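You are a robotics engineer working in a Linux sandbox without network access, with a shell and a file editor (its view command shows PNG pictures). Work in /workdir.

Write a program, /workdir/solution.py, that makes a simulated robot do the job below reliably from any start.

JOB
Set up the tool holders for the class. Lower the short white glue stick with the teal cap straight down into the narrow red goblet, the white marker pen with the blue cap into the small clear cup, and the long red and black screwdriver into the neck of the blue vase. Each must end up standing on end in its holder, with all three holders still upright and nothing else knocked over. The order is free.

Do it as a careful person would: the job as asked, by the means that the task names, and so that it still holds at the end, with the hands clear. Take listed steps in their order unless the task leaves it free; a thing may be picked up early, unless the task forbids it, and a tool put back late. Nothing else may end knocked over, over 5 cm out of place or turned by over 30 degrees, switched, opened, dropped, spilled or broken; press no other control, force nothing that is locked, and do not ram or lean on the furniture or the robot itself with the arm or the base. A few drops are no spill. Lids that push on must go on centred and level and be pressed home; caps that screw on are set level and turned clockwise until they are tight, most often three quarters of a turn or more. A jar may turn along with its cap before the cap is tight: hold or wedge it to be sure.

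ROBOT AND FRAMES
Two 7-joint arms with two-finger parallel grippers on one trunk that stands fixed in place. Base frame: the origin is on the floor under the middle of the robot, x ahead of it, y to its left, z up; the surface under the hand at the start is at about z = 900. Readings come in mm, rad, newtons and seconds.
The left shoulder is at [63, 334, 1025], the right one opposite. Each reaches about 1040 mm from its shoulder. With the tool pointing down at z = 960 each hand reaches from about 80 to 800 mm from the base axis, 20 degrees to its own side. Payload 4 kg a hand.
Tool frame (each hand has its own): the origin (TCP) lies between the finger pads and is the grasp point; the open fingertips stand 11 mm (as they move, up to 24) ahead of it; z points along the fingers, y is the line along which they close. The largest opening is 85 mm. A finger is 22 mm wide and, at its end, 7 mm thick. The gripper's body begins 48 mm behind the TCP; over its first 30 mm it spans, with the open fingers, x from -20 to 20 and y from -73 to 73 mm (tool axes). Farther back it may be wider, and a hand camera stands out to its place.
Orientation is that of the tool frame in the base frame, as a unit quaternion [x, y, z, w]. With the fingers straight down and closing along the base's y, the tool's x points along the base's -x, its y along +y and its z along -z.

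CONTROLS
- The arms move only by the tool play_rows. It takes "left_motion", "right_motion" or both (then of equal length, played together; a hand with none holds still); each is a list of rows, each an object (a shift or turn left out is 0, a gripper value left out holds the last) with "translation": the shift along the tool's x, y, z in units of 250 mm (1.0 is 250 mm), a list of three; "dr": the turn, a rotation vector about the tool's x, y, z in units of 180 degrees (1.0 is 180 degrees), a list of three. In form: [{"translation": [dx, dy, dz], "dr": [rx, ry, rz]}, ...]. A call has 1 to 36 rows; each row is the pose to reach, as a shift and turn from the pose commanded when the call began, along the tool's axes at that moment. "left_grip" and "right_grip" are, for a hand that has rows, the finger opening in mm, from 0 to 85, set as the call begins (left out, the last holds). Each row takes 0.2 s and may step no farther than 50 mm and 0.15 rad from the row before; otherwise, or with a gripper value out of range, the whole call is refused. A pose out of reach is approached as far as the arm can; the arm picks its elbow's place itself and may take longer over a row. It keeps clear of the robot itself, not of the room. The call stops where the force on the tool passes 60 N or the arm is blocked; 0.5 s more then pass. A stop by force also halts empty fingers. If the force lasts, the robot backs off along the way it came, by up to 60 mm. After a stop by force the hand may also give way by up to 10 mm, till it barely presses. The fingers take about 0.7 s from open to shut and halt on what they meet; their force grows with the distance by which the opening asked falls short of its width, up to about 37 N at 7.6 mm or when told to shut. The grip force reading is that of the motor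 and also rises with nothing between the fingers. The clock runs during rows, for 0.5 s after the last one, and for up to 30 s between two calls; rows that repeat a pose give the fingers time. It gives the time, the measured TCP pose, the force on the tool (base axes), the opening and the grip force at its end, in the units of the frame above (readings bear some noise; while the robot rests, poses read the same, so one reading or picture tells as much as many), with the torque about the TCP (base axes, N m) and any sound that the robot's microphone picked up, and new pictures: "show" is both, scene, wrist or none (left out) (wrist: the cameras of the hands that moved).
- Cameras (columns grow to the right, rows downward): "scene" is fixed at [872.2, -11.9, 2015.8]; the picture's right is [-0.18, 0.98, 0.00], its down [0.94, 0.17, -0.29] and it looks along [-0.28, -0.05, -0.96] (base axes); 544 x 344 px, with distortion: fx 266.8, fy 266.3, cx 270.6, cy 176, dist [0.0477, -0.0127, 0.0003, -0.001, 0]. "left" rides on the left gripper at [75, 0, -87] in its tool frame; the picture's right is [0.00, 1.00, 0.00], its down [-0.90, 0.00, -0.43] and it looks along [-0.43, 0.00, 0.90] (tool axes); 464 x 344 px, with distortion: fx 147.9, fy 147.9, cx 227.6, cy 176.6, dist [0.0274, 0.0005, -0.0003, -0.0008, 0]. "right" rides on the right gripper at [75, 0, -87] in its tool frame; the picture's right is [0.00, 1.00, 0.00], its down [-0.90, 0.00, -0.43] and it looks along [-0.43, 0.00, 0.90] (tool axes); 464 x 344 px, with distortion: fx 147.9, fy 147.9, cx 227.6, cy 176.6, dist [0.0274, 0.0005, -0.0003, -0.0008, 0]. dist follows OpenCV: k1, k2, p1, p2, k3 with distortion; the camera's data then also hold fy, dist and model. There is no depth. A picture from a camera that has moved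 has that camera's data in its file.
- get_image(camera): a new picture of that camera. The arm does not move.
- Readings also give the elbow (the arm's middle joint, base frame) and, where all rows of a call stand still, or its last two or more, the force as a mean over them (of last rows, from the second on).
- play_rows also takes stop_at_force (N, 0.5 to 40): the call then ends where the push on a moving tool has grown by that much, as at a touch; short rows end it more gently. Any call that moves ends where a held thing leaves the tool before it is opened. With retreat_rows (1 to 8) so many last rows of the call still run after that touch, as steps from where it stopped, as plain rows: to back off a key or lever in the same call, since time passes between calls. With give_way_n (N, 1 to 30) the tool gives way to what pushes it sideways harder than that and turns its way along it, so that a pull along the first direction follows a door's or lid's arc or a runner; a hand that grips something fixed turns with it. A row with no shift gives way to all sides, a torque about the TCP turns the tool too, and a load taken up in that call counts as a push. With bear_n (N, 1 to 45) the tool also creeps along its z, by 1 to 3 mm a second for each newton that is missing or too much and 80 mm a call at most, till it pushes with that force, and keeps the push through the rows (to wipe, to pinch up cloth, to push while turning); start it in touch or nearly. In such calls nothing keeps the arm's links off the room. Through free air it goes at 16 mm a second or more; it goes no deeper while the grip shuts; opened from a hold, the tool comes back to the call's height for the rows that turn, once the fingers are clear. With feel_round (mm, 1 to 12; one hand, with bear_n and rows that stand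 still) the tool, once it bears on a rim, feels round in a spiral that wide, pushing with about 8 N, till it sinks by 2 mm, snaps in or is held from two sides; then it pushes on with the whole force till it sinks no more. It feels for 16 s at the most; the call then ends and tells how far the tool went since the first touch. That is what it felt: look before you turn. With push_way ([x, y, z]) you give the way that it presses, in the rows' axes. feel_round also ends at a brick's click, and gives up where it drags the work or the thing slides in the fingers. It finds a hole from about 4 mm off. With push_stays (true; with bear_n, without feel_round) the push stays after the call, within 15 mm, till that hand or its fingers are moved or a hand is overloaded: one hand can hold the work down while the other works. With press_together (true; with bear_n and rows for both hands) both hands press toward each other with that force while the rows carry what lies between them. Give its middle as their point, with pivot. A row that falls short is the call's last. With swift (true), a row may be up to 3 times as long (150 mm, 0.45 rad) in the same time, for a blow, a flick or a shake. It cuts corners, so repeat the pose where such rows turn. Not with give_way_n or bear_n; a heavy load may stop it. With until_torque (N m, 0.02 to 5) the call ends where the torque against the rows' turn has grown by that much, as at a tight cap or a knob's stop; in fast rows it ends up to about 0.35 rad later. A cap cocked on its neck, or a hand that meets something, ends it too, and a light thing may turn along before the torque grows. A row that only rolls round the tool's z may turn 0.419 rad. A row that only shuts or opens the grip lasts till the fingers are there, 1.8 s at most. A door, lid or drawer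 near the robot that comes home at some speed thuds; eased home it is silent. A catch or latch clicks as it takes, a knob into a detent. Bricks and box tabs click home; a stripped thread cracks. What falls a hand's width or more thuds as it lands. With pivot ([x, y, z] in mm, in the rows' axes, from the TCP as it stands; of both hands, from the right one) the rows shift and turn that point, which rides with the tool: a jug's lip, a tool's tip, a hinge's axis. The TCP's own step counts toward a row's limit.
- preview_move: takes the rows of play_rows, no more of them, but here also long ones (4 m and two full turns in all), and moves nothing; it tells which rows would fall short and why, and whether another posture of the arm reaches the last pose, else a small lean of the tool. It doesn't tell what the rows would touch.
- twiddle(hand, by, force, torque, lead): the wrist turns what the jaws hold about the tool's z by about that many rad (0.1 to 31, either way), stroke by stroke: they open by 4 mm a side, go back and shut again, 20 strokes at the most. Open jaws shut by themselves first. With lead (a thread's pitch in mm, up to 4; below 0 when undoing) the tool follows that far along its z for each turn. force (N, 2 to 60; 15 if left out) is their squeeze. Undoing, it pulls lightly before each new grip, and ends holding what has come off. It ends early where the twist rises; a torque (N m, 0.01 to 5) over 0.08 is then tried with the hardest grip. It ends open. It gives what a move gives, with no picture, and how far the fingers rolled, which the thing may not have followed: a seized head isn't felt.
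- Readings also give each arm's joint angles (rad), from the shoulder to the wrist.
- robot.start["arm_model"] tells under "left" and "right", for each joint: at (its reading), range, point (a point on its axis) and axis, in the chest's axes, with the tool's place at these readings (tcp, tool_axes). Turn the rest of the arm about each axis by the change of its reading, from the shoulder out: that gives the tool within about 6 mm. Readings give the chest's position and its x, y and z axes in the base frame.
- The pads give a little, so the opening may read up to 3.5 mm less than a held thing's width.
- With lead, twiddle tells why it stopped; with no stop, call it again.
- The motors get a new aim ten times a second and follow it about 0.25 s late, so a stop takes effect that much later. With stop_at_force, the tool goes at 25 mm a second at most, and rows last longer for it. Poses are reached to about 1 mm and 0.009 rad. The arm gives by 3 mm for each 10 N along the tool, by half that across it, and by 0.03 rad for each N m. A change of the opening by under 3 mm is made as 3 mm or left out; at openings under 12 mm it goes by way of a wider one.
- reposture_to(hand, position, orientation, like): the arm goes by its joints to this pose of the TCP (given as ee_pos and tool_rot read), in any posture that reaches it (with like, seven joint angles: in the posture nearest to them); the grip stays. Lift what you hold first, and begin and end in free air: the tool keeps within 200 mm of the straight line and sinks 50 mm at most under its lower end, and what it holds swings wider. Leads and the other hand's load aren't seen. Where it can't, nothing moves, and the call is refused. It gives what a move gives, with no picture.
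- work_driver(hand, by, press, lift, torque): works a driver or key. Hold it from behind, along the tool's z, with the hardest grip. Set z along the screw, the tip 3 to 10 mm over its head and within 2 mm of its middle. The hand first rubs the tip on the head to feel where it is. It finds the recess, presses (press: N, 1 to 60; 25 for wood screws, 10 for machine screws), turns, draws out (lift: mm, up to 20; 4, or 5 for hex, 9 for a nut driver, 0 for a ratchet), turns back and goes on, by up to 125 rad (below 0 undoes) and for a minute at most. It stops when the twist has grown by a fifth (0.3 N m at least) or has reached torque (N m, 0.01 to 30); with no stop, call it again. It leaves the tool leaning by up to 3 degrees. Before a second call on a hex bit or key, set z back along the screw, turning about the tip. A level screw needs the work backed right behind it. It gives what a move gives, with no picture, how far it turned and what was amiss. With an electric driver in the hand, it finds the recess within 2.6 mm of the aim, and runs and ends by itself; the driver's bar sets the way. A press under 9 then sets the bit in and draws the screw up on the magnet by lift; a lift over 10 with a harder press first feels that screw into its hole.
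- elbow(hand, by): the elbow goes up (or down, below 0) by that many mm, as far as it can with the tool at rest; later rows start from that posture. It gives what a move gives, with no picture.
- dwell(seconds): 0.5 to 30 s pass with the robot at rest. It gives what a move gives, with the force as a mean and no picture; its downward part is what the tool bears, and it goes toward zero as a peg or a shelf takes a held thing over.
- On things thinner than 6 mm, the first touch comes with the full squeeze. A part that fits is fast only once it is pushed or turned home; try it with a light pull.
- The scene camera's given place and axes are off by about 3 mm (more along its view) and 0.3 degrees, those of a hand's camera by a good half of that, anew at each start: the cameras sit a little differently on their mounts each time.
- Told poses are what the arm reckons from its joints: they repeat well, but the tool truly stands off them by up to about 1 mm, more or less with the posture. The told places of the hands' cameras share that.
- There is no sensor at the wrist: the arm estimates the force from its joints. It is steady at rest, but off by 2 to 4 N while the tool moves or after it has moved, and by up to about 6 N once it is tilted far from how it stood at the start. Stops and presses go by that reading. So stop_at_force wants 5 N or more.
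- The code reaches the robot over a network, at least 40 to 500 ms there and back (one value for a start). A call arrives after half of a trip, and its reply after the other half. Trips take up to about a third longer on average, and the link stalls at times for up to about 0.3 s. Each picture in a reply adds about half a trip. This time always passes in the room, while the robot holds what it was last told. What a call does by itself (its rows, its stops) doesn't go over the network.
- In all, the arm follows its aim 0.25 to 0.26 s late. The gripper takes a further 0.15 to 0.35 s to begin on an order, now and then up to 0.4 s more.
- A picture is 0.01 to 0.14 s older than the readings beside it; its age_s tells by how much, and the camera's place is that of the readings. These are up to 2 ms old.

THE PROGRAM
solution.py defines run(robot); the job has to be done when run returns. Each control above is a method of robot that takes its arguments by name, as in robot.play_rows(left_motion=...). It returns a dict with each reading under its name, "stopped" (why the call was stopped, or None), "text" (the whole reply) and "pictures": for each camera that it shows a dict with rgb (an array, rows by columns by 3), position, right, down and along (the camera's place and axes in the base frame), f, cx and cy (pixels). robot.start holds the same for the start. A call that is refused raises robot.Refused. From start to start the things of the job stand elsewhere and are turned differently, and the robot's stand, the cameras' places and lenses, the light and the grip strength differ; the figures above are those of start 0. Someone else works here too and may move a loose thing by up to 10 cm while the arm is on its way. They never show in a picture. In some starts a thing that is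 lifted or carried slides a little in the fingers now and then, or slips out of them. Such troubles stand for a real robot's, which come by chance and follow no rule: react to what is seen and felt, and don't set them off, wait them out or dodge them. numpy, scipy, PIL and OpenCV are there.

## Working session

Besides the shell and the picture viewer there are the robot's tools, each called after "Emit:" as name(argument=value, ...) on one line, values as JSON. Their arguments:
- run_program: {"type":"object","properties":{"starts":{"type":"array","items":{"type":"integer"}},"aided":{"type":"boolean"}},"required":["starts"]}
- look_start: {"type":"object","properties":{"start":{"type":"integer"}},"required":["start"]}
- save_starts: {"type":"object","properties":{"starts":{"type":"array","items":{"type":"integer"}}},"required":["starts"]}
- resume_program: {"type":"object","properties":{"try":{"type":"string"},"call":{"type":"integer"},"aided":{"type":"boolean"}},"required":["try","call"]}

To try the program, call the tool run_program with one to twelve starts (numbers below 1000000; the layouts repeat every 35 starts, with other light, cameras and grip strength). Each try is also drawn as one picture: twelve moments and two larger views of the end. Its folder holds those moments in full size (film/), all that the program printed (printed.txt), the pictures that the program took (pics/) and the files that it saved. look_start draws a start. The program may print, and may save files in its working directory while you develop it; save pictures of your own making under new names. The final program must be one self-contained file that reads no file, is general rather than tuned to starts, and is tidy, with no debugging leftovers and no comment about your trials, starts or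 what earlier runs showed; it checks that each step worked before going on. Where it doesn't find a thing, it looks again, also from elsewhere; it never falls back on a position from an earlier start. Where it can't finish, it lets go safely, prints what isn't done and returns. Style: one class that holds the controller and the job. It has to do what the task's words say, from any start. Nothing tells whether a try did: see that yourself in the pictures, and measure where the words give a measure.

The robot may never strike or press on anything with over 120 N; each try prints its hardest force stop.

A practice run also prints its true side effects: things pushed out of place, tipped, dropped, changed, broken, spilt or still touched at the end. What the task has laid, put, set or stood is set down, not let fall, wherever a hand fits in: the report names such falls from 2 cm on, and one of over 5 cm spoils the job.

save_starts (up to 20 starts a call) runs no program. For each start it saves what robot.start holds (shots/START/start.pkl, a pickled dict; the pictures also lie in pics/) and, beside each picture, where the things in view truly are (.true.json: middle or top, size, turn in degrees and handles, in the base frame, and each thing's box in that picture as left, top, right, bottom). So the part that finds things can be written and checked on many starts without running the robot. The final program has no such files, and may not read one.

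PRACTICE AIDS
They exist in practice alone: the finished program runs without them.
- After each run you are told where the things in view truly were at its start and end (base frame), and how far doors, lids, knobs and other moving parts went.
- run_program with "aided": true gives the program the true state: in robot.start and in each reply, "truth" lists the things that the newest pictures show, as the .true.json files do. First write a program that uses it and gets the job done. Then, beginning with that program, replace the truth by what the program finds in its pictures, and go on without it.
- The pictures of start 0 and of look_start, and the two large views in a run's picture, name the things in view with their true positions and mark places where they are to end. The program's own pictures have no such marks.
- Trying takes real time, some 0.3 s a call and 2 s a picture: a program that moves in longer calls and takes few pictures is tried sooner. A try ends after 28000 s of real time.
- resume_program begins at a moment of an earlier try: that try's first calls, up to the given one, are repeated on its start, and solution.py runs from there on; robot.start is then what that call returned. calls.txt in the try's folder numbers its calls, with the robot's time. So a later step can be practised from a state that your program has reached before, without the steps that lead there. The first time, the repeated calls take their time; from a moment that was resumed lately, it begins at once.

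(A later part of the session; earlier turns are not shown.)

```bash
cd /workdir; cut -c1-170 runs/011_start1/log.txt
```

```text
   12   11 p3    find glue stick 1 [0.78, 0.63, 0.52, 0.44] at [692, -77, 948] tilt 0 ERR [2.0, 1.1, -0.0] truetilt 0
   12   11 p3    find marker 1 [0.7, 0.34] at [544, -51, 909] tilt 90 ERR [2.6, 0.9, -0.1] truetilt 0
   12   11 p3    find screwdriver 1 [0.82, 0.48] at [381, -208, 916] tilt 90 ERR [2.9, -1.8, 1.3] truetilt 0
   12   11 p3    find goblet 1 [0.75, 0.47, 0.39, 0.39] at [787, -70, 961] tilt 0 ERR [2.8, 0.3, 0.0] truetilt 0
   12   11 p3    find cup 1 [0.86, 0.66, 0.68, 0.5] at [417, 74, 943] tilt 0 ERR [1.0, 2.9, -0.5] truetilt 0
   12   11 p3    find vase 1 [0.78, 0.78, 0.36, 0.29] at [306, -430, 977] tilt 0 ERR [-1.0, -0.0, -0.4] truetilt 0
   38   35 p9    mount [0.3, 0.6, -0.3]
   92   82 p24   mount [0.3, -1.2, -1.2]
   92   85 p24   find glue stick 22 [0.84, 0.47] at [689, -76, 948] tilt 0 ERR [-0.5, 1.6, -0.4] truetilt 0
   92   87 p24   find marker 22 [0.77] at [541, -51, 908] tilt 90 ERR [0.1, 0.5, -0.6] truetilt 0
   92   89 p24   find screwdriver 22 [0.82, 0.39] at [380, -208, 915] tilt 90 ERR [1.7, -1.5, -0.4] truetilt 0
   92   95 p24   find goblet 22 [0.79, 0.5, 0.34] at [783, -69, 960] tilt 0 ERR [-0.8, 0.9, -1.0] truetilt 0
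   92  100 p24   find cup 22 [0.77, 0.5, 0.47, 0.57] at [416, 74, 942] tilt 0 ERR [-0.4, 2.9, -1.0] truetilt 0
   92  101 p24   find vase 22 [0.69] at [305, -431, 977] tilt 0 ERR [-1.7, -0.9, -0.2] truetilt 0
   92  136 p24   plan glue stick right hold 89 h0 p40 x-0.8 goblet [783, -69, 943] cost 3.8
  126  160 p25    spot goblet True 1 0.73/1.0 at [784, -69, 961] tilt 0 ERR [-0.2, 0.9, 0.0] truetilt 0
  131  164 p26    spot goblet True 2 0.76/2.0 at [784, -69, 961] tilt 0 ERR [-0.0, 0.8, -0.1] truetilt 0
  131  164 p26    stowedfit 0.03/0.80 at [772, -88, 997] tilt 19 ERR [81.8, -9.9, 48.9] truetilt 0
  131  165 p26   plan glue stick right hold 89 h0 p40 x-0.8 goblet [784, -69, 943] cost 4.0
  140  172 p27    spot glue stick True 1 0.80/1.0 at [688, -77, 948] tilt 0 ERR [-1.8, 0.6, -0.0] truetilt 0
  148  179 p28    spot glue stick True 2 0.81/2.0 at [689, -77, 947] tilt 0 ERR [-1.3, 1.0, -0.5] truetilt 0
  148  180 p28   plan glue stick right hold 89 h0 p40 x-0.8 goblet [784, -69, 943] cost 3.3
  153  184 p29    stays glue stick True 0.84/1.0 at [689, -76, 948] tilt 0 ERR [-1.2, 2.3, -0.5] truetilt 0 moved 1.2
  157  188 p30    stays glue stick True 0.84/1.0 at [689, -76, 948] tilt 0 ERR [-0.8, 1.9, -0.4] truetilt 0 moved 1.0
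  162  191 p30    grip 24.8 43.2
  164  194 p31    held 0.72/0.74 at [687, -76, 1019] tilt 1 ERR [-2.8, 2.5, -0.1] truetilt 0 moved 2.7 w 24.8
  164  194 p31    carry [[728, -73, 1202], [777, -70, 1158]] dq 0.6
  167  198 p32    held 0.59/0.74 at [784, -69, 1110] tilt 0 ERR [-2.6, 1.9, 0.4] truetilt 1 moved 0.8 w 24.8
  167  199 p33    held 0.60/0.74 at [785, -69, 1111] tilt 0 ERR [-2.4, 1.7, 0.7] truetilt 1 moved 0.4 w 24.8
  167  199 p33    stays goblet True 0.66/0.7 at [782, -68, 961] tilt 0 ERR [-2.1, 1.7, -0.2] truetilt 0 moved 2.3
  171  203 p34    held 0.62/0.76 at [783, -69, 1083] tilt 1 ERR [-2.6, 2.4, 0.1] truetilt 1 moved 2.0 w 24.8
  171  203 p34    stays goblet True 0.70/0.7 at [782, -68, 961] tilt 0 ERR [-2.1, 1.7, -0.1] truetilt 0 moved 2.3
  175  208 p35    stays goblet True 0.73/0.9 at [781, -68, 961] tilt 0 ERR [-2.9, 1.8, -0.3] truetilt 0 moved 3.0
  183  215 p35  advanced glue stick False
  186  218 p36    stays glue stick False 0.08/1.0 at [775, -68, 1001] tilt 0 ERR [-9.7, 2.3, 11.9] truetilt 0 moved 9.1
  186  218 p36    spot glue stick False 1 0.05/1.0 0.16/1.0 0.08/1.0 0.09/1.0 at [784, -69, 1001] tilt 0 ERR [-0.8, 0.6, 12.0] truetilt 0
  186  218 p36    spot goblet True 1 0.81/0.9 at [782, -68, 961] tilt 0 ERR [-2.0, 2.4, -0.1] truetilt 0
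  192  223 p37    stays glue stick False 0.09/1.0 at [779, -77, 1001] tilt 0 ERR [-5.6, -7.0, 11.8] truetilt 0 moved 9.0
  192  223 p37    spot glue stick False 1 0.07/1.0 0.11/1.0 0.08/1.0 0.12/1.0 at [784, -69, 1001] tilt 0 ERR [-0.8, 0.6, 12.0] truetilt 0
  192  223 p37    spot goblet True 2 0.73/1.8 at [784, -68, 960] tilt 0 ERR [0.0, 2.4, -0.8] truetilt 0
  192  223 p37    stowedfit 0.74/0.67 at [786, -64, 988] tilt 6 ERR [1.2, 6.3, -0.8] truetilt 0
  192  223 p37  advanced glue stick True
  192  224 p37   plan marker left hold 27 h-144 p80 x0.2 cup [416, 74, 1039] cost 7.8
  215  244 p38    spot cup True 1 0.65/0.9 at [415, 73, 943] tilt 0 ERR [-0.6, 1.9, -0.4] truetilt 0
  220  249 p39    stays screwdriver False 0.80/1.0 at [382, -205, 915] tilt 90 ERR [4.1, 1.4, -0.2] truetilt 0 moved 9.3
  220  249 p39    spot screwdriver True 1 0.81/1.0 at [383, -202, 916] tilt 90 ERR [4.5, 4.1, 1.4] truetilt 0
  220  249 p39    spot cup True 2 0.67/1.8 at [415, 73, 943] tilt 0 ERR [-0.7, 1.6, 0.2] truetilt 0
  220  249 p39    stowedfit 0.10/0.76 at [422, 64, 955] tilt 154 ERR [-118.9, 115.9, 46.0] truetilt 0
  220  250 p39   plan marker left hold 27 h-144 p80 x0.2 cup [415, 73, 1039] cost 6.8
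  225  255 p40    spot marker True 1 0.79/1.0 at [541, -52, 909] tilt 90 ERR [0.4, -0.0, -0.1] truetilt 0
  235  266 p41    stays screwdriver False 0.73/0.3 at [379, -205, 917] tilt 90 ERR [1.2, 0.7, 1.5] truetilt 0 moved 11.1
  235  266 p41    spot screwdriver False 1 0.73/0.3 0.30/0.6 0.25/0.7 0.20/0.7 at [383, -202, 916] tilt 90 ERR [4.5, 4.1, 1.4] truetilt 0
  235  266 p41    stays cup False 0.37/0.3 at [415, 72, 943] tilt 0 ERR [-0.6, 0.6, 0.3] truetilt 0 moved 1.0
  235  266 p41    spot cup False 1 0.37/0.3 0.09/0.6 0.06/0.4 at [415, 73, 943] tilt 0 ERR [-0.7, 1.6, 0.2] truetilt 0
  235  266 p41    spot marker True 2 0.85/2.0 at [542, -51, 908] tilt 90 ERR [0.6, 0.7, -1.0] truetilt 0
  235  266 p41   plan marker left hold 27 h-144 p80 x0.2 cup [415, 73, 1039] cost 6.5
  240  271 p42    stays marker True 0.89/1.0 at [542, -51, 908] tilt 90 ERR [0.6, 0.7, -0.7] truetilt 0 moved 0.5
  245  276 p43    stays marker True 0.81/1.0 at [542, -52, 909] tilt 90 ERR [0.8, 0.4, -0.4] truetilt 0 moved 1.0
  250  281 p43    grip 16.8 43.0
  250  283 p43    !! play_rows stopped in row 6 (left hand): the held thing left the tool; the comman [] [0.8, 1.2, -1.1] 0.0
  251  283 p43  Setback: the marker slipped out of the fingers
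  253  286 p43   plan marker left hold 23 h0 p60 x0.5 cup [415, 73, 1039] cost 5.4
  257  290 p44    stays marker False 0.03/1.0 at [544, -52, 909] tilt 90 ERR [-19.7, 24.3, 0.9] truetilt 145 moved 3.2
  257  290 p44    spot marker True 1 0.03/1.0 0.91/1.0 0.30/1.0 at [563, -74, 909] tilt 90 ERR [-1.1, 1.9, 0.9] truetilt 145
  257  290 p44    spot cup True 1 0.65/0.9 at [415, 74, 942] tilt 0 ERR [-1.0, 3.0, -1.0] truetilt 0
  263  297 p45    spot cup True 2 0.65/1.8 at [415, 73, 943] tilt 0 ERR [-1.2, 2.0, 0.3] truetilt 0
  263  297 p45    stowedfit 0.10/0.92 at [398, 62, 968] tilt 154 ERR [-166.1, 138.1, 60.3] truetilt 145
  263  297 p45   plan marker right hold 27 h-142 p80 x0.2 cup [415, 73, 1039] cost 9.8
  278  311 p46    spot marker True 1 0.71/1.0 at [562, -75, 909] tilt 90 ERR [-2.3, 1.3, 1.1] truetilt 145
  284  317 p47    spot marker True 2 0.80/2.0 at [562, -74, 908] tilt 90 ERR [-2.4, 1.7, 0.4] truetilt 145
  284  317 p47   plan marker right hold 27 h-142 p80 x0.2 cup [415, 73, 1039] cost 8.1
  287  321 p48    stays marker True 0.89/1.0 at [562, -74, 909] tilt 90 ERR [-2.1, 2.4, 0.8] truetilt 145 moved 1.0
  292  326 p49    stays marker True 0.84/1.0 at [562, -74, 909] tilt 90 ERR [-2.0, 2.1, 0.9] truetilt 145 moved 0.8
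  296  331 p49    grip 16.8 42.9
  298  334 p50    held 0.81/0.71 at [561, -74, 979] tilt 91 ERR [-2.8, 2.3, 1.1] truetilt 147 moved 2.2 w 16.8
  298  334 p50    carry [[586, 28, 1063], [550, 65, 1101], [502, 83, 1126], [428, 61, 1125]] dq 1.7
  306  346 p51    held 0.19/0.58 at [415, 75, 1082] tilt 179 ERR [-2.4, -1.2, 0.3] truetilt 91 moved 3.0 w 16.8
  306  347 p52    held 0.20/0.58 at [415, 75, 1082] tilt 179 ERR [-2.3, -1.3, 0.1] truetilt 91 moved 2.8 w 16.8
  306  347 p52    stays cup True 0.00/0.1 at [424, 66, 943] tilt 0 ERR [7.7, -5.2, 0.4] truetilt 0 moved 11.4
  309  350 p53    held 0.23/0.58 at [416, 74, 1066] tilt 179 ERR [-1.1, -2.0, 1.0] truetilt 91 moved 2.1 w 16.8
  309  350 p53    stays cup True 0.46/0.2 at [414, 73, 943] tilt 0 ERR [-2.5, 2.2, 0.1] truetilt 0 moved 1.3
  313  356 p54    stays cup True 0.65/0.2 at [412, 73, 944] tilt 0 ERR [-4.0, 1.5, 0.6] truetilt 0 moved 2.9
  321  365 p54  advanced marker False
  329  373 p55    spot cup True 1 0.64/0.7 at [415, 75, 942] tilt 0 ERR [-1.0, 3.8, -0.9] truetilt 0
  334  378 p56    spot cup True 2 0.65/1.5 at [415, 74, 942] tilt 0 ERR [-0.5, 3.2, -1.0] truetilt 0
  334  378 p56    stowedfit 0.70/1.03 at [416, 74, 974] tilt 179 ERR [-0.6, 1.2, 1.8] truetilt 90
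  334  378 p56  advanced marker True
  334  378 p56   plan screwdriver right hold 161 h139 p60 x0.5 vase [305, -431, 936] cost 4.9
  340  386 p57    spot vase True 1 0.61/1.0 0.61/1.0 0.32/1.0 at [306, -429, 977] tilt 0 ERR [-1.0, 0.7, 0.4] truetilt 0
  344  389 p58    stays screwdriver False 0.65/0.7 at [377, -211, 916] tilt 90 ERR [-1.2, -4.7, 1.2] truetilt 0 moved 20.8
  344  390 p58    spot screwdriver True 1 0.65/0.7 at [377, -211, 916] tilt 90 ERR [-1.1, -4.6, 1.1] truetilt 0
  344  390 p58    spot vase True 2 0.65/2.0 at [306, -430, 977] tilt 0 ERR [-1.0, -0.3, -0.1] truetilt 0
  344  390 p58    stowedfit 0.04/1.29 at [298, -429, 1048] tilt 9 ERR [-80.2, -223.0, 132.6] truetilt 0
  344  390 p58   plan screwdriver right hold 161 h144 p60 x0.5 vase [306, -430, 936] cost 5.0
  350  396 p59    stays screwdriver False 0.83/1.0 at [381, -205, 916] tilt 90 ERR [3.0, 0.7, 0.7] truetilt 0 moved 13.5
  350  396 p59    spot screwdriver True 1 0.83/1.0 at [381, -205, 916] tilt 90 ERR [3.1, 0.7, 0.9] truetilt 0
  350  396 p59    spot screwdriver True 1 0.83/1.0 at [381, -205, 916] tilt 90 ERR [3.1, 0.7, 0.9] truetilt 0
  355  402 p60    spot screwdriver True 2 0.82/2.0 at [380, -205, 915] tilt 90 ERR [2.0, 0.8, 0.3] truetilt 0
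  355  403 p60   plan screwdriver right hold 161 h141 p60 x0.5 vase [306, -430, 936] cost 4.7
  361  408 p61    stays screwdriver True 0.86/1.0 at [380, -206, 915] tilt 90 ERR [1.7, 0.4, -0.0] truetilt 0 moved 1.3
  366  413 p62    stays screwdriver True 0.78/1.0 at [380, -206, 915] tilt 90 ERR [1.6, -0.2, -0.1] truetilt 0 moved 1.8
  370  418 p62    grip 34.0 43.3
  372  421 p63    held 0.81/0.82 at [379, -206, 983] tilt 87 ERR [1.2, 0.2, -3.0] truetilt 1 moved 8.0 w 34.0
  372  421 p63    carry [[338, -267, 1119], [295, -324, 1204], [305, -420, 1252]] dq 0.9
  378  430 p64    held 0.82/0.78 at [305, -429, 1184] tilt 0 ERR [0.1, -1.3, 2.4] truetilt 87 moved 1.9 w 33.1
  378  431 p65    held 0.83/0.78 at [305, -429, 1184] tilt 1 ERR [0.1, -1.0, 2.4] truetilt 87 moved 0.3 w 33.1
  378  431 p65    stays vase True 0.00/0.1 at [306, -428, 977] tilt 0 ERR [-1.1, 1.6, -0.0] truetilt 0 moved 2.0
  380  435 p66    held 0.80/0.76 at [307, -431, 1167] tilt 0 ERR [0.0, -1.9, 3.0] truetilt 87 moved 2.5 w 33.1
  380  435 p66    stays vase True 0.82/0.2 at [306, -428, 977] tilt 0 ERR [-0.9, 1.6, 0.0] truetilt 0 moved 2.0
  387  443 p67    stays vase True 0.56/0.6 at [306, -430, 977] tilt 0 ERR [-1.2, 0.4, 0.3] truetilt 0 moved 0.9
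  387  446 p67    !! play_rows stopped in row 7 (right hand): the force on the tool changed by as muc [] [1.2, -1.7, -3.3] 33.1
  389  446 p67    slide [305, -421, 1104] off [0.4, -0.8, 14.1] rot 0.008 F [1.2, -1.7, -3.3] q [-1.11, -0.15, -1.57, 2.07, 0.77, 1.49, 0.99]
  394  451 p67  advanced screwdriver False
  400  457 p68    stays screwdriver False 0.18/0.9 at [308, -436, 1051] tilt 0 ERR [1.5, -7.7, 16.3] truetilt 90 moved 4.5
  400  457 p68    spot screwdriver False 1 0.09/1.0 0.18/1.0 0.17/1.0 0.15/1.0 at [307, -432, 1051] tilt 0 ERR [-0.2, -3.5, 16.2] truetilt 90
  400  457 p68    spot vase False 1 0.35/0.8 0.35/0.8 0.12/1.0 at [306, -430, 977] tilt 0 ERR [-1.0, 0.7, -0.1] truetilt 0
  404  461 p69    stays screwdriver False 0.24/0.9 at [300, -429, 1051] tilt 0 ERR [-6.9, -1.1, 16.2] truetilt 90 moved 7.1
  404  461 p69    spot screwdriver False 1 0.11/1.0 0.12/1.0 0.18/1.0 at [307, -432, 1051] tilt 0 ERR [-0.2, -3.5, 16.2] truetilt 90
  404  461 p69    spot vase True 2 0.41/1.8 0.42/1.8 at [307, -431, 976] tilt 0 ERR [0.5, 0.4, -0.5] truetilt 0
  404  461 p69    stowedfit 0.39/0.99 at [307, -430, 1039] tilt 3 ERR [0.4, -2.2, 3.7] truetilt 90
  404  462 p69   plan screwdriver right hold 160 h-72 p50 x-0.6 vase [307, -431, 936] cost 2.4
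  410  467 p70    stays screwdriver False 0.26/1.0 at [302, -427, 1051] tilt 0 ERR [-5.0, 0.7, 16.2] truetilt 90 moved 6.4
  410  467 p70    spot screwdriver False 1 0.11/1.0 0.27/1.0 0.34/1.0 0.23/1.0 at [307, -432, 1051] tilt 0 ERR [-0.2, -3.5, 16.2] truetilt 90
  410  467 p70    spot screwdriver False 1 0.11/1.0 0.27/1.0 0.23/1.0 0.32/1.0 at [307, -432, 1051] tilt 0 ERR [-0.2, -3.5, 16.2] truetilt 90
  415  472 p71    stays screwdriver False 0.21/1.0 at [304, -425, 1051] tilt 0 ERR [-2.9, 2.9, 16.1] truetilt 90 moved 7.0
  415  472 p71    spot screwdriver False 1 0.10/1.0 at [307, -432, 1051] tilt 0 ERR [-0.2, -3.5, 16.2] truetilt 90
  415  472 p71    spot screwdriver False 2 0.11/2.0 0.15/2.0 0.15/2.0 0.13/2.0 at [307, -432, 1051] tilt 0 ERR [-0.2, -3.5, 16.2] truetilt 90
  415  473 p72    spot screwdriver False 2 0.18/2.0 0.17/1.5 0.12/1.7 0.13/1.8 at [307, -432, 1051] tilt 0 ERR [-0.2, -3.5, 16.2] truetilt 90
  420  478 p73    stays screwdriver False 0.32/1.0 at [308, -418, 1051] tilt 0 ERR [1.3, 9.7, 15.9] truetilt 90 moved 13.4
  420  478 p73    spot screwdriver False 1 0.21/1.0 0.27/1.0 0.28/1.0 0.17/1.0 at [307, -432, 1051] tilt 0 ERR [-0.2, -3.5, 16.2] truetilt 90
  420  478 p73    spot screwdriver False 2 0.15/2.0 0.17/2.0 0.11/2.0 0.11/2.0 at [307, -432, 1051] tilt 0 ERR [-0.2, -3.5, 16.2] truetilt 90
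  420  479 p74    spot screwdriver False 3 0.18/2.9 0.14/2.5 0.11/2.5 0.09/2.9 at [307, -432, 1051] tilt 0 ERR [-0.2, -3.5, 16.2] truetilt 90
  426  483 p75    stays screwdriver False 0.26/1.0 at [303, -435, 1051] tilt 0 ERR [-4.4, -7.0, 15.8] truetilt 90 moved 5.5
  426  484 p75    spot screwdriver False 1 0.09/1.0 0.22/1.0 0.25/1.0 0.18/1.0 at [307, -432, 1051] tilt 0 ERR [-0.2, -3.5, 16.2] truetilt 90
  426  484 p75    spot screwdriver False 2 0.14/2.0 0.16/2.0 0.12/2.0 0.14/1.8 at [307, -432, 1051] tilt 0 ERR [-0.2, -3.5, 16.2] truetilt 90
  426  485 p76    spot screwdriver False 4 0.17/4.0 0.14/2.0 0.15/2.0 0.14/2.0 at [307, -432, 1051] tilt 0 ERR [-0.2, -3.5, 16.2] truetilt 90
  430  488 p77    stays cup False 0.88/0.7 at [409, 62, 942] tilt 0 ERR [-7.0, -9.2, -1.0] truetilt 0 moved 13.9
  430  488 p77    spot cup True 1 0.88/0.7 at [408, 61, 942] tilt 0 ERR [-7.5, -10.0, -0.5] truetilt 0
  430  488 p77    stays screwdriver False 0.29/1.0 at [299, -430, 1051] tilt 0 ERR [-7.8, -2.4, 16.1] truetilt 90 moved 7.7
  430  488 p77    spot screwdriver False 1 0.11/1.0 at [307, -432, 1051] tilt 0 ERR [-0.2, -3.5, 16.2] truetilt 90
  430  488 p77    spot screwdriver False 2 0.11/2.0 0.14/2.0 0.10/2.0 0.10/2.0 at [307, -432, 1051] tilt 0 ERR [-0.2, -3.5, 16.2] truetilt 90
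  430  489 p78    spot screwdriver False 5 0.16/5.0 0.17/3.2 0.16/3.0 0.17/3.0 at [307, -432, 1051] tilt 0 ERR [-0.2, -3.5, 16.2] truetilt 90
  442  498 p79    stays screwdriver False 0.26/1.0 at [308, -423, 1051] tilt 0 ERR [0.5, 5.0, 16.1] truetilt 90 moved 8.5
  442  498 p79    spot screwdriver False 1 0.10/1.0 at [307, -432, 1051] tilt 0 ERR [-0.2, -3.5, 16.2] truetilt 90
  442  499 p79    spot screwdriver False 2 0.10/2.0 0.11/1.3 0.10/1.0 0.08/1.2 at [307, -432, 1051] tilt 0 ERR [-0.2, -3.5, 16.2] truetilt 90
  442  500 p80    spot screwdriver False 6 0.15/6.0 0.17/3.2 0.16/3.0 0.17/3.0 at [307, -432, 1051] tilt 0 ERR [-0.2, -3.5, 16.2] truetilt 90
  446  504 p81    stays screwdriver False 0.23/1.0 at [310, -425, 1051] tilt 0 ERR [2.8, 2.6, 16.2] truetilt 90 moved 6.9
  446  504 p81    spot screwdriver False 1 0.26/1.0 0.21/1.0 0.17/1.0 0.18/1.0 at [307, -432, 1051] tilt 0 ERR [-0.2, -3.5, 16.2] truetilt 90
  446  504 p81    spot screwdriver False 2 0.17/2.0 0.15/2.0 0.14/2.0 0.15/2.0 at [307, -432, 1051] tilt 0 ERR [-0.2, -3.5, 16.2] truetilt 90
  446  505 p82    spot screwdriver False 7 0.16/6.8 0.17/3.4 0.17/3.7 0.20/2.9 at [307, -432, 1051] tilt 0 ERR [-0.2, -3.5, 16.2] truetilt 90
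  446  505 p82  Setback: the screwdriver wasn't found
  452  510 p83    spot vase True 1 0.41/1.0 0.41/1.0 0.13/1.0 at [305, -430, 977] tilt 0 ERR [-2.2, 1.0, -0.4] truetilt 0
  457  515 p84    stays goblet False 0.67/0.6 at [795, -60, 960] tilt 0 ERR [11.0, 9.9, -0.9] truetilt 0 moved 13.3
  457  515 p84    spot goblet False 1 0.65/0.6 0.65/0.7 0.60/0.7 0.31/0.9 at [784, -68, 960] tilt 0 ERR [0.0, 2.4, -0.8] truetilt 0
  457  515 p84    spot vase True 2 0.42/2.0 0.42/2.0 0.14/2.0 0.10/2.0 at [306, -432, 977] tilt 0 ERR [-1.1, -0.7, -0.1] truetilt 0
  457  515 p84    stowedfit 0.48/1.21 at [306, -430, 1039] tilt 2 ERR [-0.8, -2.1, 3.8] truetilt 90
  457  515 p84  advanced screwdriver True
  461  518 p85    stays goblet True 0.63/0.8 at [787, -70, 960] tilt 0 ERR [2.6, 0.4, -0.8] truetilt 0 moved 3.3
  461  518 p85    stays cup True 0.87/0.8 at [417, 73, 943] tilt 0 ERR [0.5, 1.8, -0.5] truetilt 0 moved 14.3
  461  518 p85    stays vase True 0.71/0.9 at [307, -431, 977] tilt 0 ERR [-0.4, -0.1, -0.1] truetilt 0 moved 1.0
  461  518 p85  end
```

View /workdir/runs/011_start1/film.png

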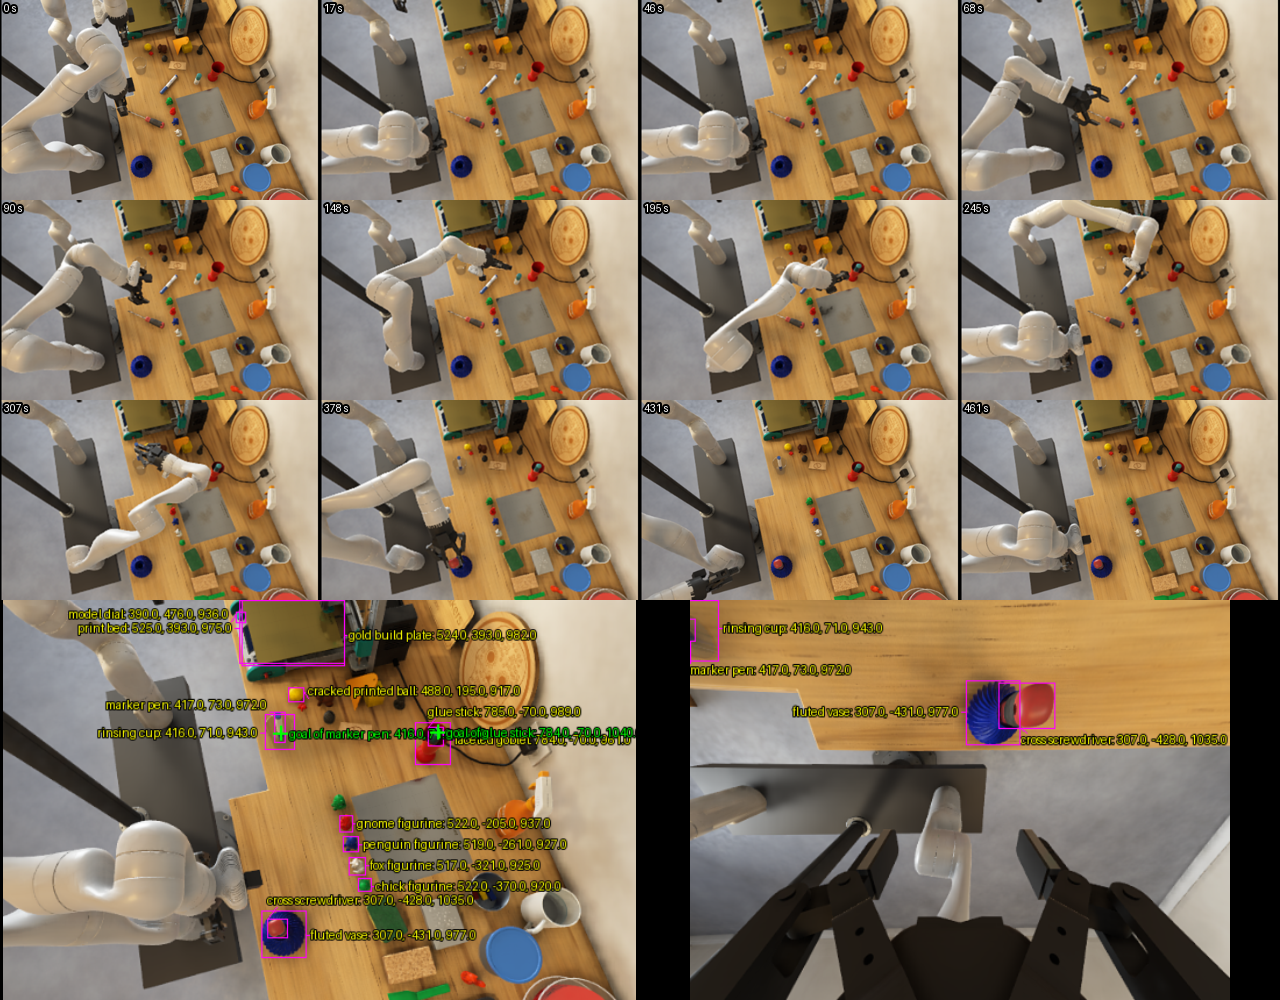

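```bash
cd /workdir && cat > lg.sh <<'E'
#!/bin/bash
# lg.sh RUN from to : log lines for picture numbers from..to
awk -v a=$2 -v b=$3 '{p=substr($3,2)+0; if(p>=a&&p<=b) print}' runs/$1/log.txt | cut -c12- | sed 's/truetilt/tt/; s/, /,/g; s/  */ /g' | cut -c1-${4:-150}
E
chmod +x lg.sh; ./lg.sh 011_start2 24 29; echo; ./lg.sh 011_start2 123 129;echo; ./lg.sh 011_start2 160 400 | grep -v "stays.*False\|spot.*False" | tail -45
```

```text
p25 mount [-2.4,-0.9,-1.2]
p25 find glue stick 23 [0.82,0.45,0.37] at [740,51,947] tilt 0 ERR [2.3,0.7,-0.8] tt 0
p25 find marker 23 [0.83,0.35] at [580,-4,907] tilt 90 ERR [-0.3,0.3,-1.8] tt 0
p25 find screwdriver 23 [0.82] at [383,-120,916] tilt 90 ERR [3.2,-0.9,0.5] tt 0
p25 find goblet 23 [0.89,0.64] at [937,-89,959] tilt 0 ERR [3.4,-0.9,-2.1] tt 0
p25 find cup 23 [0.76,0.5,0.5,0.42] at [442,64,942] tilt 0 ERR [0.9,0.5,-1.3] tt 0
p25 find vase 23 [0.8] at [435,-509,978] tilt 0 ERR [-1.0,-0.2,0.9] tt 0
p25 plan glue stick None
p26 spot goblet True 1 0.85/1.0 at [933,-89,961] tilt 0 ERR [-0.6,-0.6,0.2] tt 0
p27 spot goblet True 2 0.77/2.0 at [934,-89,961] tilt 0 ERR [-0.2,-0.8,-0.3] tt 0
p27 stowedfit 0.03/0.72 at [953,-101,995] tilt 17 ERR [215.0,-151.4,46.6] tt 0
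p27 plan glue stick None
p28 spot glue stick True 1 0.66/1.0 at [738,48,948] tilt 0 ERR [-0.5,-1.7,-0.1] tt 0
p29 spot glue stick True 2 0.72/2.0 at [738,50,947] tilt 0 ERR [-0.2,-0.4,-0.6] tt 0
p29 plan glue stick None
p29 Setback: there is no way to take the glue stick and bring it to its place
p29 plan glue stick None

p123 mount [-0.0,-0.0,-0.3]
p123 find glue stick 23 [0.81,0.45,0.35] at [740,51,947] tilt 0 ERR [2.4,0.6,-0.9] tt 0
p123 find goblet 23 [0.89,0.64] at [938,-89,959] tilt 0 ERR [3.7,-1.0,-2.1] tt 0
p123 find cup 23 [0.76,0.51,0.47,0.43] at [441,63,942] tilt 0 ERR [0.4,0.1,-1.3] tt 0
p123 find vase 23 [0.67] at [435,-510,978] tilt 0 ERR [-1.3,-0.8,1.5] tt 0
p123 plan glue stick right hold 89 h84 p20 x-0.9 goblet [938,-89,943] cost 4.7
p124 spot goblet True 1 0.82/1.0 at [933,-88,961] tilt 0 ERR [-0.5,-0.5,0.4] tt 0
p125 stays glue stick False 0.37/0.6 at [737,53,947] tilt 0 ERR [-1.2,2.9,-0.9] tt 0 moved 4.3
p125 spot glue stick False 1 0.37/0.6 0.51/0.6 at [740,51,947] tilt 0 ERR [2.4,0.6,-0.9] tt 0
p125 spot goblet True 2 0.74/2.0 at [934,-89,961] tilt 0 ERR [-0.2,-0.7,0.1] tt 0
p125 stowedfit 0.04/0.74 at [951,-109,996] tilt 14 ERR [213.1,-158.9,47.9] tt 0
p125 plan glue stick right hold 89 h84 p20 x-0.9 goblet [934,-89,943] cost 4.5
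p126 spot glue stick True 1 0.74/1.0 at [738,50,948] tilt 0 ERR [0.0,-0.4,0.1] tt 0
p127 spot glue stick True 2 0.79/2.0 at [738,49,948] tilt 0 ERR [-0.2,-0.7,0.0] tt 0
p127 plan glue stick right hold 89 h84 p20 x-0.9 goblet [934,-89,943] cost 4.6
p128 stays glue stick True 0.45/0.8 at [739,48,948] tilt 0 ERR [0.6,-1.9,0.5] tt 0 moved 1.5
p129 stays glue stick False 0.35/1.0 at [739,49,948] tilt 0 ERR [0.6,-1.0,0.3] tt 0 moved 0.9
p129 spot glue stick False 1 0.35/1.0 0.36/1.0 0.35/1.0 0.38/1.0 at [738,49,948] tilt 0 ERR [-0.2,-0.7,0.0] tt 0
p129 stays glue stick False 0.35/1.0 at [739,49,948] tilt 0 ERR [0.6,-1.0,0.3] tt 0 moved 0.9
p129 Setback: something has been moved
p129 plan glue stick right hold 89 h84 p20 x-0.9 goblet [934,-89,943] cost 4.2

p160 stays cup True 0.61/0.6 at [446,63,942] tilt 0 ERR [4.9,-0.3,-1.2] tt 0 moved 4.6
p160 stays vase True 0.61/0.8 at [442,-506,978] tilt 0 ERR [5.9,2.8,1.5] tt 0 moved 8.1
p169 mount [-0.0,0.3,-0.0]
p183 mount [0.3,-0.0,0.3]
p183 find glue stick 23 [0.8,0.44,0.35] at [740,50,947] tilt 0 ERR [2.4,0.3,-0.6] tt 0
p183 find goblet 23 [0.88,0.63] at [938,-89,959] tilt 0 ERR [3.6,-1.3,-1.8] tt 0
p183 find cup 23 [0.76,0.5,0.48,0.43] at [442,63,942] tilt 0 ERR [0.6,-0.2,-1.1] tt 0
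p183 find vase 23 [0.67] at [435,-510,978] tilt 0 ERR [-0.9,-1.2,1.2] tt 0
p183 plan glue stick right hold 89 h-24 p20 x-0.9 goblet [938,-89,943] cost 6.8
p184 spot goblet True 1 0.77/1.0 at [934,-89,962] tilt 0 ERR [-0.4,-1.2,0.6] tt 0
p185 spot goblet True 2 0.73/2.0 at [934,-89,961] tilt 0 ERR [0.1,-1.3,0.3] tt 0
p185 stowedfit 0.04/0.73 at [951,-108,997] tilt 14 ERR [213.5,-157.9,48.5] tt 0
p185 plan glue stick right hold 89 h-24 p20 x-0.9 goblet [934,-89,943] cost 6.7
p186 spot glue stick True 1 0.80/1.0 at [738,49,948] tilt 0 ERR [-0.2,-0.6,-0.1] tt 0
p187 spot glue stick True 2 0.76/2.0 at [738,49,948] tilt 0 ERR [0.1,-0.5,-0.2] tt 0
p187 plan glue stick right hold 89 h-24 p20 x-0.9 goblet [934,-89,943] cost 6.5
p188 stays glue stick True 0.78/0.8 at [738,48,948] tilt 0 ERR [0.2,-1.5,-0.5] tt 0 moved 1.0
p189 stays glue stick True 0.77/1.0 at [738,48,948] tilt 0 ERR [0.4,-1.6,0.3] tt 0 moved 1.2
p189 grip 24.9 41.4
p190 held 0.66/0.78 at [738,48,1018] tilt 0 ERR [-0.3,-2.0,-0.6] tt 0 moved 1.8 w 24.9
p190 carry [[830,60,1242],[895,14,1272],[923,-86,1152]] dq 0.5
p191 held 0.34/0.78 at [934,-89,1108] tilt 0 ERR [1.3,-1.4,-0.4] tt 1 moved 1.1 w 24.9
p192 held 0.34/0.78 at [935,-90,1107] tilt 0 ERR [0.6,-1.2,-0.1] tt 1 moved 1.1 w 24.9
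p192 stays goblet True 0.96/0.3 at [932,-89,961] tilt 0 ERR [-2.1,-1.2,0.5] tt 0 moved 2.3
p193 held 0.39/0.76 at [933,-88,1085] tilt 0 ERR [0.9,-1.7,-0.6] tt 0 moved 2.4 w 24.9
p193 stays goblet True 0.76/0.3 at [932,-89,961] tilt 0 ERR [-2.3,-1.2,0.3] tt 0 moved 2.4
p194 stays goblet True 0.61/0.6 at [932,-89,961] tilt 0 ERR [-1.7,-1.2,-0.1] tt 0 moved 1.9
p194 advanced glue stick False
p195 spot goblet True 1 0.80/0.9 at [933,-90,961] tilt 0 ERR [-1.2,-1.5,-0.3] tt 0
p196 spot goblet True 2 0.71/1.8 at [933,-89,961] tilt 0 ERR [-0.8,-1.4,-0.2] tt 0
p196 stowedfit 0.76/0.65 at [933,-86,988] tilt 4 ERR [-1.5,1.2,-0.9] tt 0
p196 advanced glue stick True
p197 stays goblet True 0.64/0.8 at [938,-86,961] tilt 0 ERR [4.0,2.0,-0.2] tt 0 moved 5.9
p197 stays cup True 0.62/0.6 at [446,63,942] tilt 0 ERR [5.1,-0.4,-1.1] tt 0 moved 4.5
p197 stays vase True 0.61/0.8 at [442,-506,978] tilt 0 ERR [5.8,2.8,1.3] tt 0 moved 7.9
p197 end
```

View /workdir/runs/011_start3/film.png

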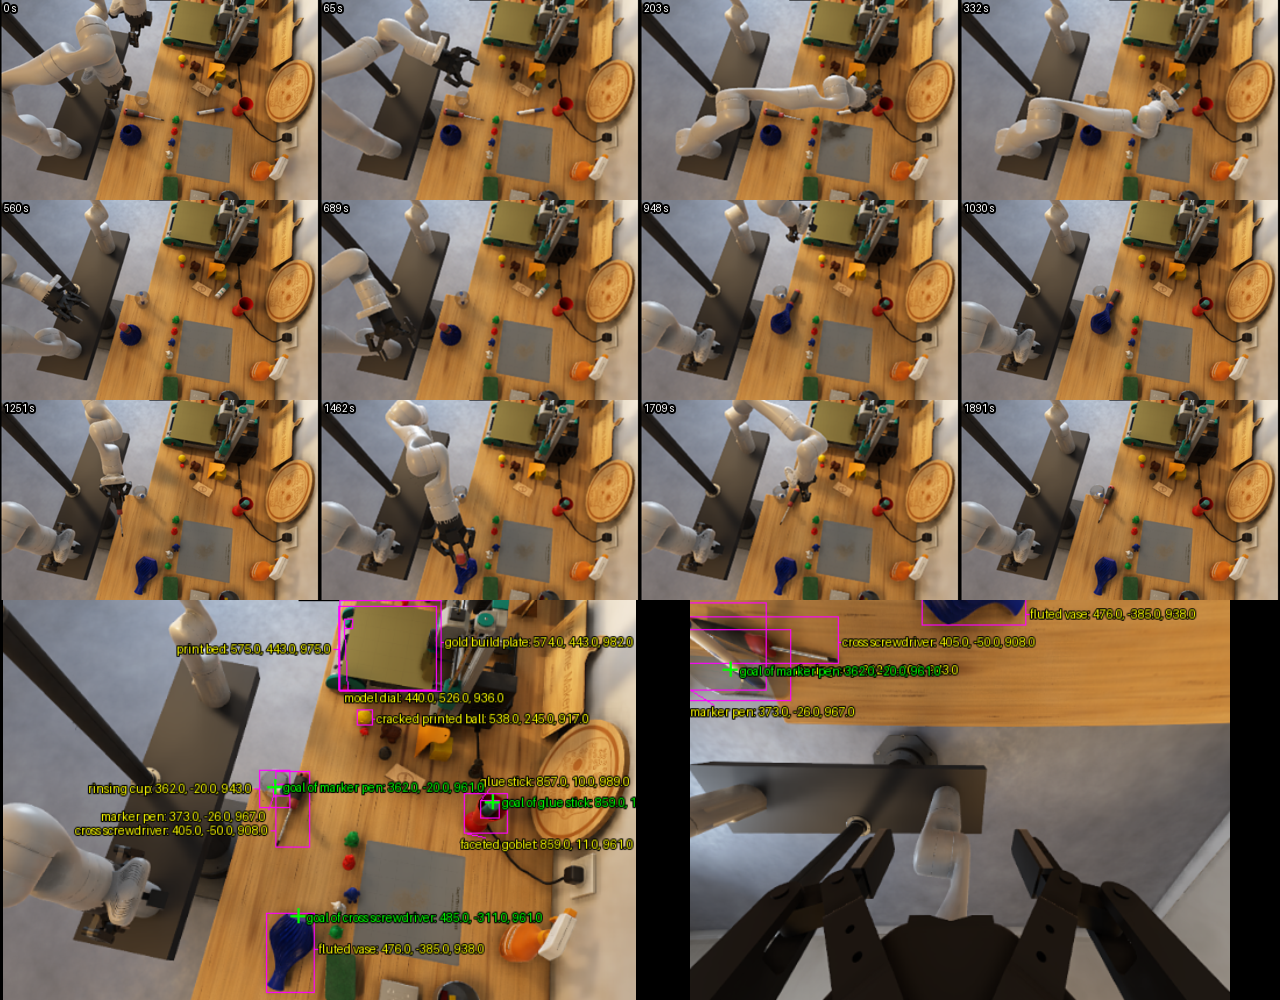

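```bash
cd /workdir && ./lg.sh 011_start3 27 33 | grep -v "stays.*False"; echo; ./lg.sh 011_start3 55 59; echo;  ./lg.sh 011_start3 138 160 | grep -v "stays.*False"
```

```text
p27 spot cup False 1 0.37/0.9 0.44/0.9 0.36/0.7 0.34/0.7 at [695,90,945] tilt 0 ERR [304.2,135.1,1.8] tt 0
p27 spot glue stick True 2 0.73/2.0 at [740,90,947] tilt 0 ERR [2.3,0.7,-0.6] tt 0
p27 plan glue stick None
p27 plan glue stick right hold 89 h0 p50 x-0.6 bench [638,18,912] cost 14.3
p28 spot cup False 1 0.34/0.8 0.31/0.3 0.23/0.8 0.44/0.5 at [695,90,945] tilt 0 ERR [304.2,135.1,1.8] tt 0
p28 stays glue stick True 0.84/1.0 at [739,88,947] tilt 0 ERR [0.8,-0.8,-0.6] tt 0 moved 2.1
p29 stays glue stick True 0.81/1.0 at [739,88,948] tilt 0 ERR [1.3,-1.0,-0.4] tt 0 moved 2.0
p29 grip 24.8 22.6
p29 !! play_rows stopped in row 5 (right hand): the held thing left the tool; the comma [] [-0.7,0.0,-1.1] 0.0
p29 Setback: the glue stick slipped out of the fingers
p29 plan glue stick None
p30 spot glue stick False 1 0.12/0.5 0.68/0.7 at [739,89,912] tilt 90 ERR [-32.5,-13.6,-0.9] tt 90
p30 spot goblet True 1 0.78/1.0 at [858,9,961] tilt 0 ERR [-1.4,-2.0,0.0] tt 0
p31 spot glue stick True 1 0.12/1.0 0.76/1.0 at [770,101,912] tilt 90 ERR [-1.5,-1.6,-1.0] tt 90
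p31 spot goblet True 2 0.76/2.0 at [858,9,960] tilt 0 ERR [-0.8,-1.8,-0.5] tt 0
p31 stowedfit 0.02/0.56 at [851,21,985] tilt 27 ERR [79.2,-81.6,72.1] tt 90
p31 plan glue stick None
p32 spot glue stick True 1 0.85/1.0 at [771,100,912] tilt 90 ERR [-0.8,-2.6,-1.0] tt 90
p33 spot glue stick True 2 0.73/2.0 at [772,101,912] tilt 90 ERR [-0.3,-2.3,-0.6] tt 90
p33 plan glue stick None
p33 Setback: there is no way to take the glue stick and bring it to its place
p33 plan glue stick None

p55 spot marker True 2 0.86/2.0 at [727,-20,909] tilt 90 ERR [-1.2,-1.1,0.3] tt 0
p55 plan marker right hold 23 h22 p60 x0.5 cup [393,-46,1039] cost 4.2
p56 stays marker True 0.81/1.0 at [727,-20,909] tilt 90 ERR [-1.3,-1.2,0.3] tt 0 moved 0.2
p57 stays marker True 0.79/1.0 at [727,-20,909] tilt 90 ERR [-1.4,-0.7,0.2] tt 0 moved 0.5
p57 grip 16.8 22.7
p57 !! play_rows stopped in row 5 (right hand): the held thing left the tool; the comma [] [0.0,3.4,0.9] 0.0
p57 Setback: the marker slipped out of the fingers
p57 plan marker right hold 23 h0 p60 x0.5 cup [393,-46,1039] cost 4.2
p58 spot cup True 1 0.68/0.8 at [391,-44,943] tilt 0 ERR [0.4,1.2,-0.3] tt 0
p59 spot cup True 2 0.64/1.5 at [391,-45,943] tilt 0 ERR [0.1,0.2,0.3] tt 0
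p59 stowedfit 0.17/0.90 at [400,-39,966] tilt 164 ERR [-328.2,-18.7,56.6] tt 0
p59 plan marker right hold 23 h0 p60 x0.5 cup [391,-45,1039] cost 4.2

p138 spot goblet True 1 0.84/1.0 at [859,9,962] tilt 0 ERR [-0.3,-1.8,0.6] tt 0
p139 spot goblet True 2 0.76/2.0 at [859,9,961] tilt 0 ERR [-0.1,-1.9,0.1] tt 0
p139 stowedfit 0.03/0.64 at [865,-4,989] tilt 18 ERR [93.4,-107.4,75.9] tt 90
p139 plan glue stick None
p140 spot glue stick True 1 0.82/1.0 at [772,101,912] tilt 90 ERR [0.3,-2.2,-1.0] tt 90
p141 spot glue stick True 2 0.75/2.0 at [773,101,912] tilt 90 ERR [0.6,-2.1,-0.8] tt 90
p141 plan glue stick None
p141 plan glue stick right hold 82 h59 p40 x0.8 bench [674,-2,912] cost 13.6
p142 stays glue stick True 0.86/0.6 at [771,102,912] tilt 90 ERR [-1.0,-1.0,-0.7] tt 90 moved 2.2
p143 stays glue stick True 0.82/0.6 at [771,102,912] tilt 90 ERR [-1.2,-0.8,-0.7] tt 90 moved 2.6
p143 grip 24.8 22.7
p143 !! play_rows stopped in row 5 (right hand): the held thing left the tool; the comma [] [-1.9,-1.1,-1.3] 0.0
p143 Setback: the glue stick slipped out of the fingers
p143 plan glue stick None
p144 spot glue stick True 1 0.10/1.0 0.77/1.0 at [768,105,912] tilt 90 ERR [-1.4,0.1,-1.0] tt 90
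p144 spot goblet True 1 0.78/1.0 at [858,10,961] tilt 0 ERR [-1.5,-0.5,0.2] tt 0
p145 spot goblet True 2 0.80/2.0 at [857,10,961] tilt 0 ERR [-1.5,-0.7,0.4] tt 0
p145 stowedfit 0.03/0.88 at [873,-8,999] tilt 10 ERR [104.4,-112.8,86.0] tt 90
p145 plan glue stick None
p146 spot glue stick True 1 0.83/1.0 at [769,103,912] tilt 90 ERR [-0.0,-1.9,-1.0] tt 90
p147 spot glue stick True 2 0.76/2.0 at [769,103,912] tilt 90 ERR [0.0,-2.2,-0.5] tt 90
p147 plan glue stick None
p147 plan glue stick right hold 77 h50 p39 x0.7 bench [667,12,912] cost 14.2
p148 stays glue stick True 0.73/0.6 at [768,104,913] tilt 90 ERR [-1.3,-1.1,-0.5] tt 90 moved 1.8
p149 stays glue stick True 0.63/0.6 at [768,104,913] tilt 90 ERR [-0.9,-1.1,-0.5] tt 90 moved 1.8
p149 grip 24.8 22.3
p149 !! play_rows stopped in row 5 (right hand): the held thing left the tool; the comma [] [-3.3,0.5,-0.5] 0.0
p149 Setback: the glue stick slipped out of the fingers
p149 plan glue stick None
p150 spot glue stick True 1 0.11/1.0 0.69/1.0 at [773,99,912] tilt 90 ERR [-1.4,-1.1,-1.0] tt 90
p150 spot goblet True 1 0.75/1.0 at [858,9,961] tilt 0 ERR [-1.2,-2.2,-0.1] tt 0
p151 spot goblet True 2 0.78/2.0 at [858,10,960] tilt 0 ERR [-0.6,-1.2,-0.5] tt 0
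p151 stowedfit 0.03/0.88 at [874,-8,999] tilt 10 ERR [100.3,-108.4,85.5] tt 90
p151 plan glue stick None
p152 spot glue stick True 1 0.79/1.0 at [774,99,912] tilt 90 ERR [0.5,-0.9,-1.2] tt 90
p153 spot glue stick True 2 0.74/2.0 at [774,99,912] tilt 90 ERR [-0.2,-1.0,-0.6] tt 90
p153 plan glue stick None
p153 plan glue stick right hold 77 h54 p39 x0.7 bench [674,-2,912] cost 13.1
p154 stays glue stick True 0.74/0.6 at [773,100,912] tilt 90 ERR [-1.4,-0.5,-0.6] tt 90 moved 1.6
p155 stays glue stick True 0.60/0.6 at [773,100,912] tilt 90 ERR [-1.2,-0.3,-0.6] tt 90 moved 1.7
p155 grip 24.3 23.4
p156 held 0.38/0.20 at [778,102,971] tilt 79 ERR [2.8,1.7,-12.3] tt 90 moved 22.5 w 24.3
p156 carry [[724,93,1045],[668,67,1009]] dq 0.4
p157 held 0.55/0.17 at [674,45,984] tilt 91 ERR [2.3,0.2,-10.5] tt 101 moved 3.3 w 24.3
p158 held 0.53/0.18 at [674,45,986] tilt 93 ERR [1.9,-0.2,-8.5] tt 101 moved 3.4 w 24.3
p159 held 0.45/0.23 at [677,50,951] tilt 70 ERR [4.2,4.2,-23.3] tt 98 moved 33.0 w 24.3
p159 slide [668,75,943] off [0.3,0.8,2.6] rot 0.007 F [-0.2,-0.7,5.7] q [0.73,0.89,0.59,0.98,-0.79,1.12,1.47]
p159 plan glue stick left hold 91 h-60 p67 x0.3 goblet [858,10,943] cost 6.6
p160 spot glue stick True 1 0.89/1.0 at [673,43,913] tilt 90 ERR [0.7,0.7,-2.4] tt 87
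p160 spot glue stick True 1 0.89/1.0 at [673,43,913] tilt 90 ERR [0.7,0.7,-2.4] tt 87
```

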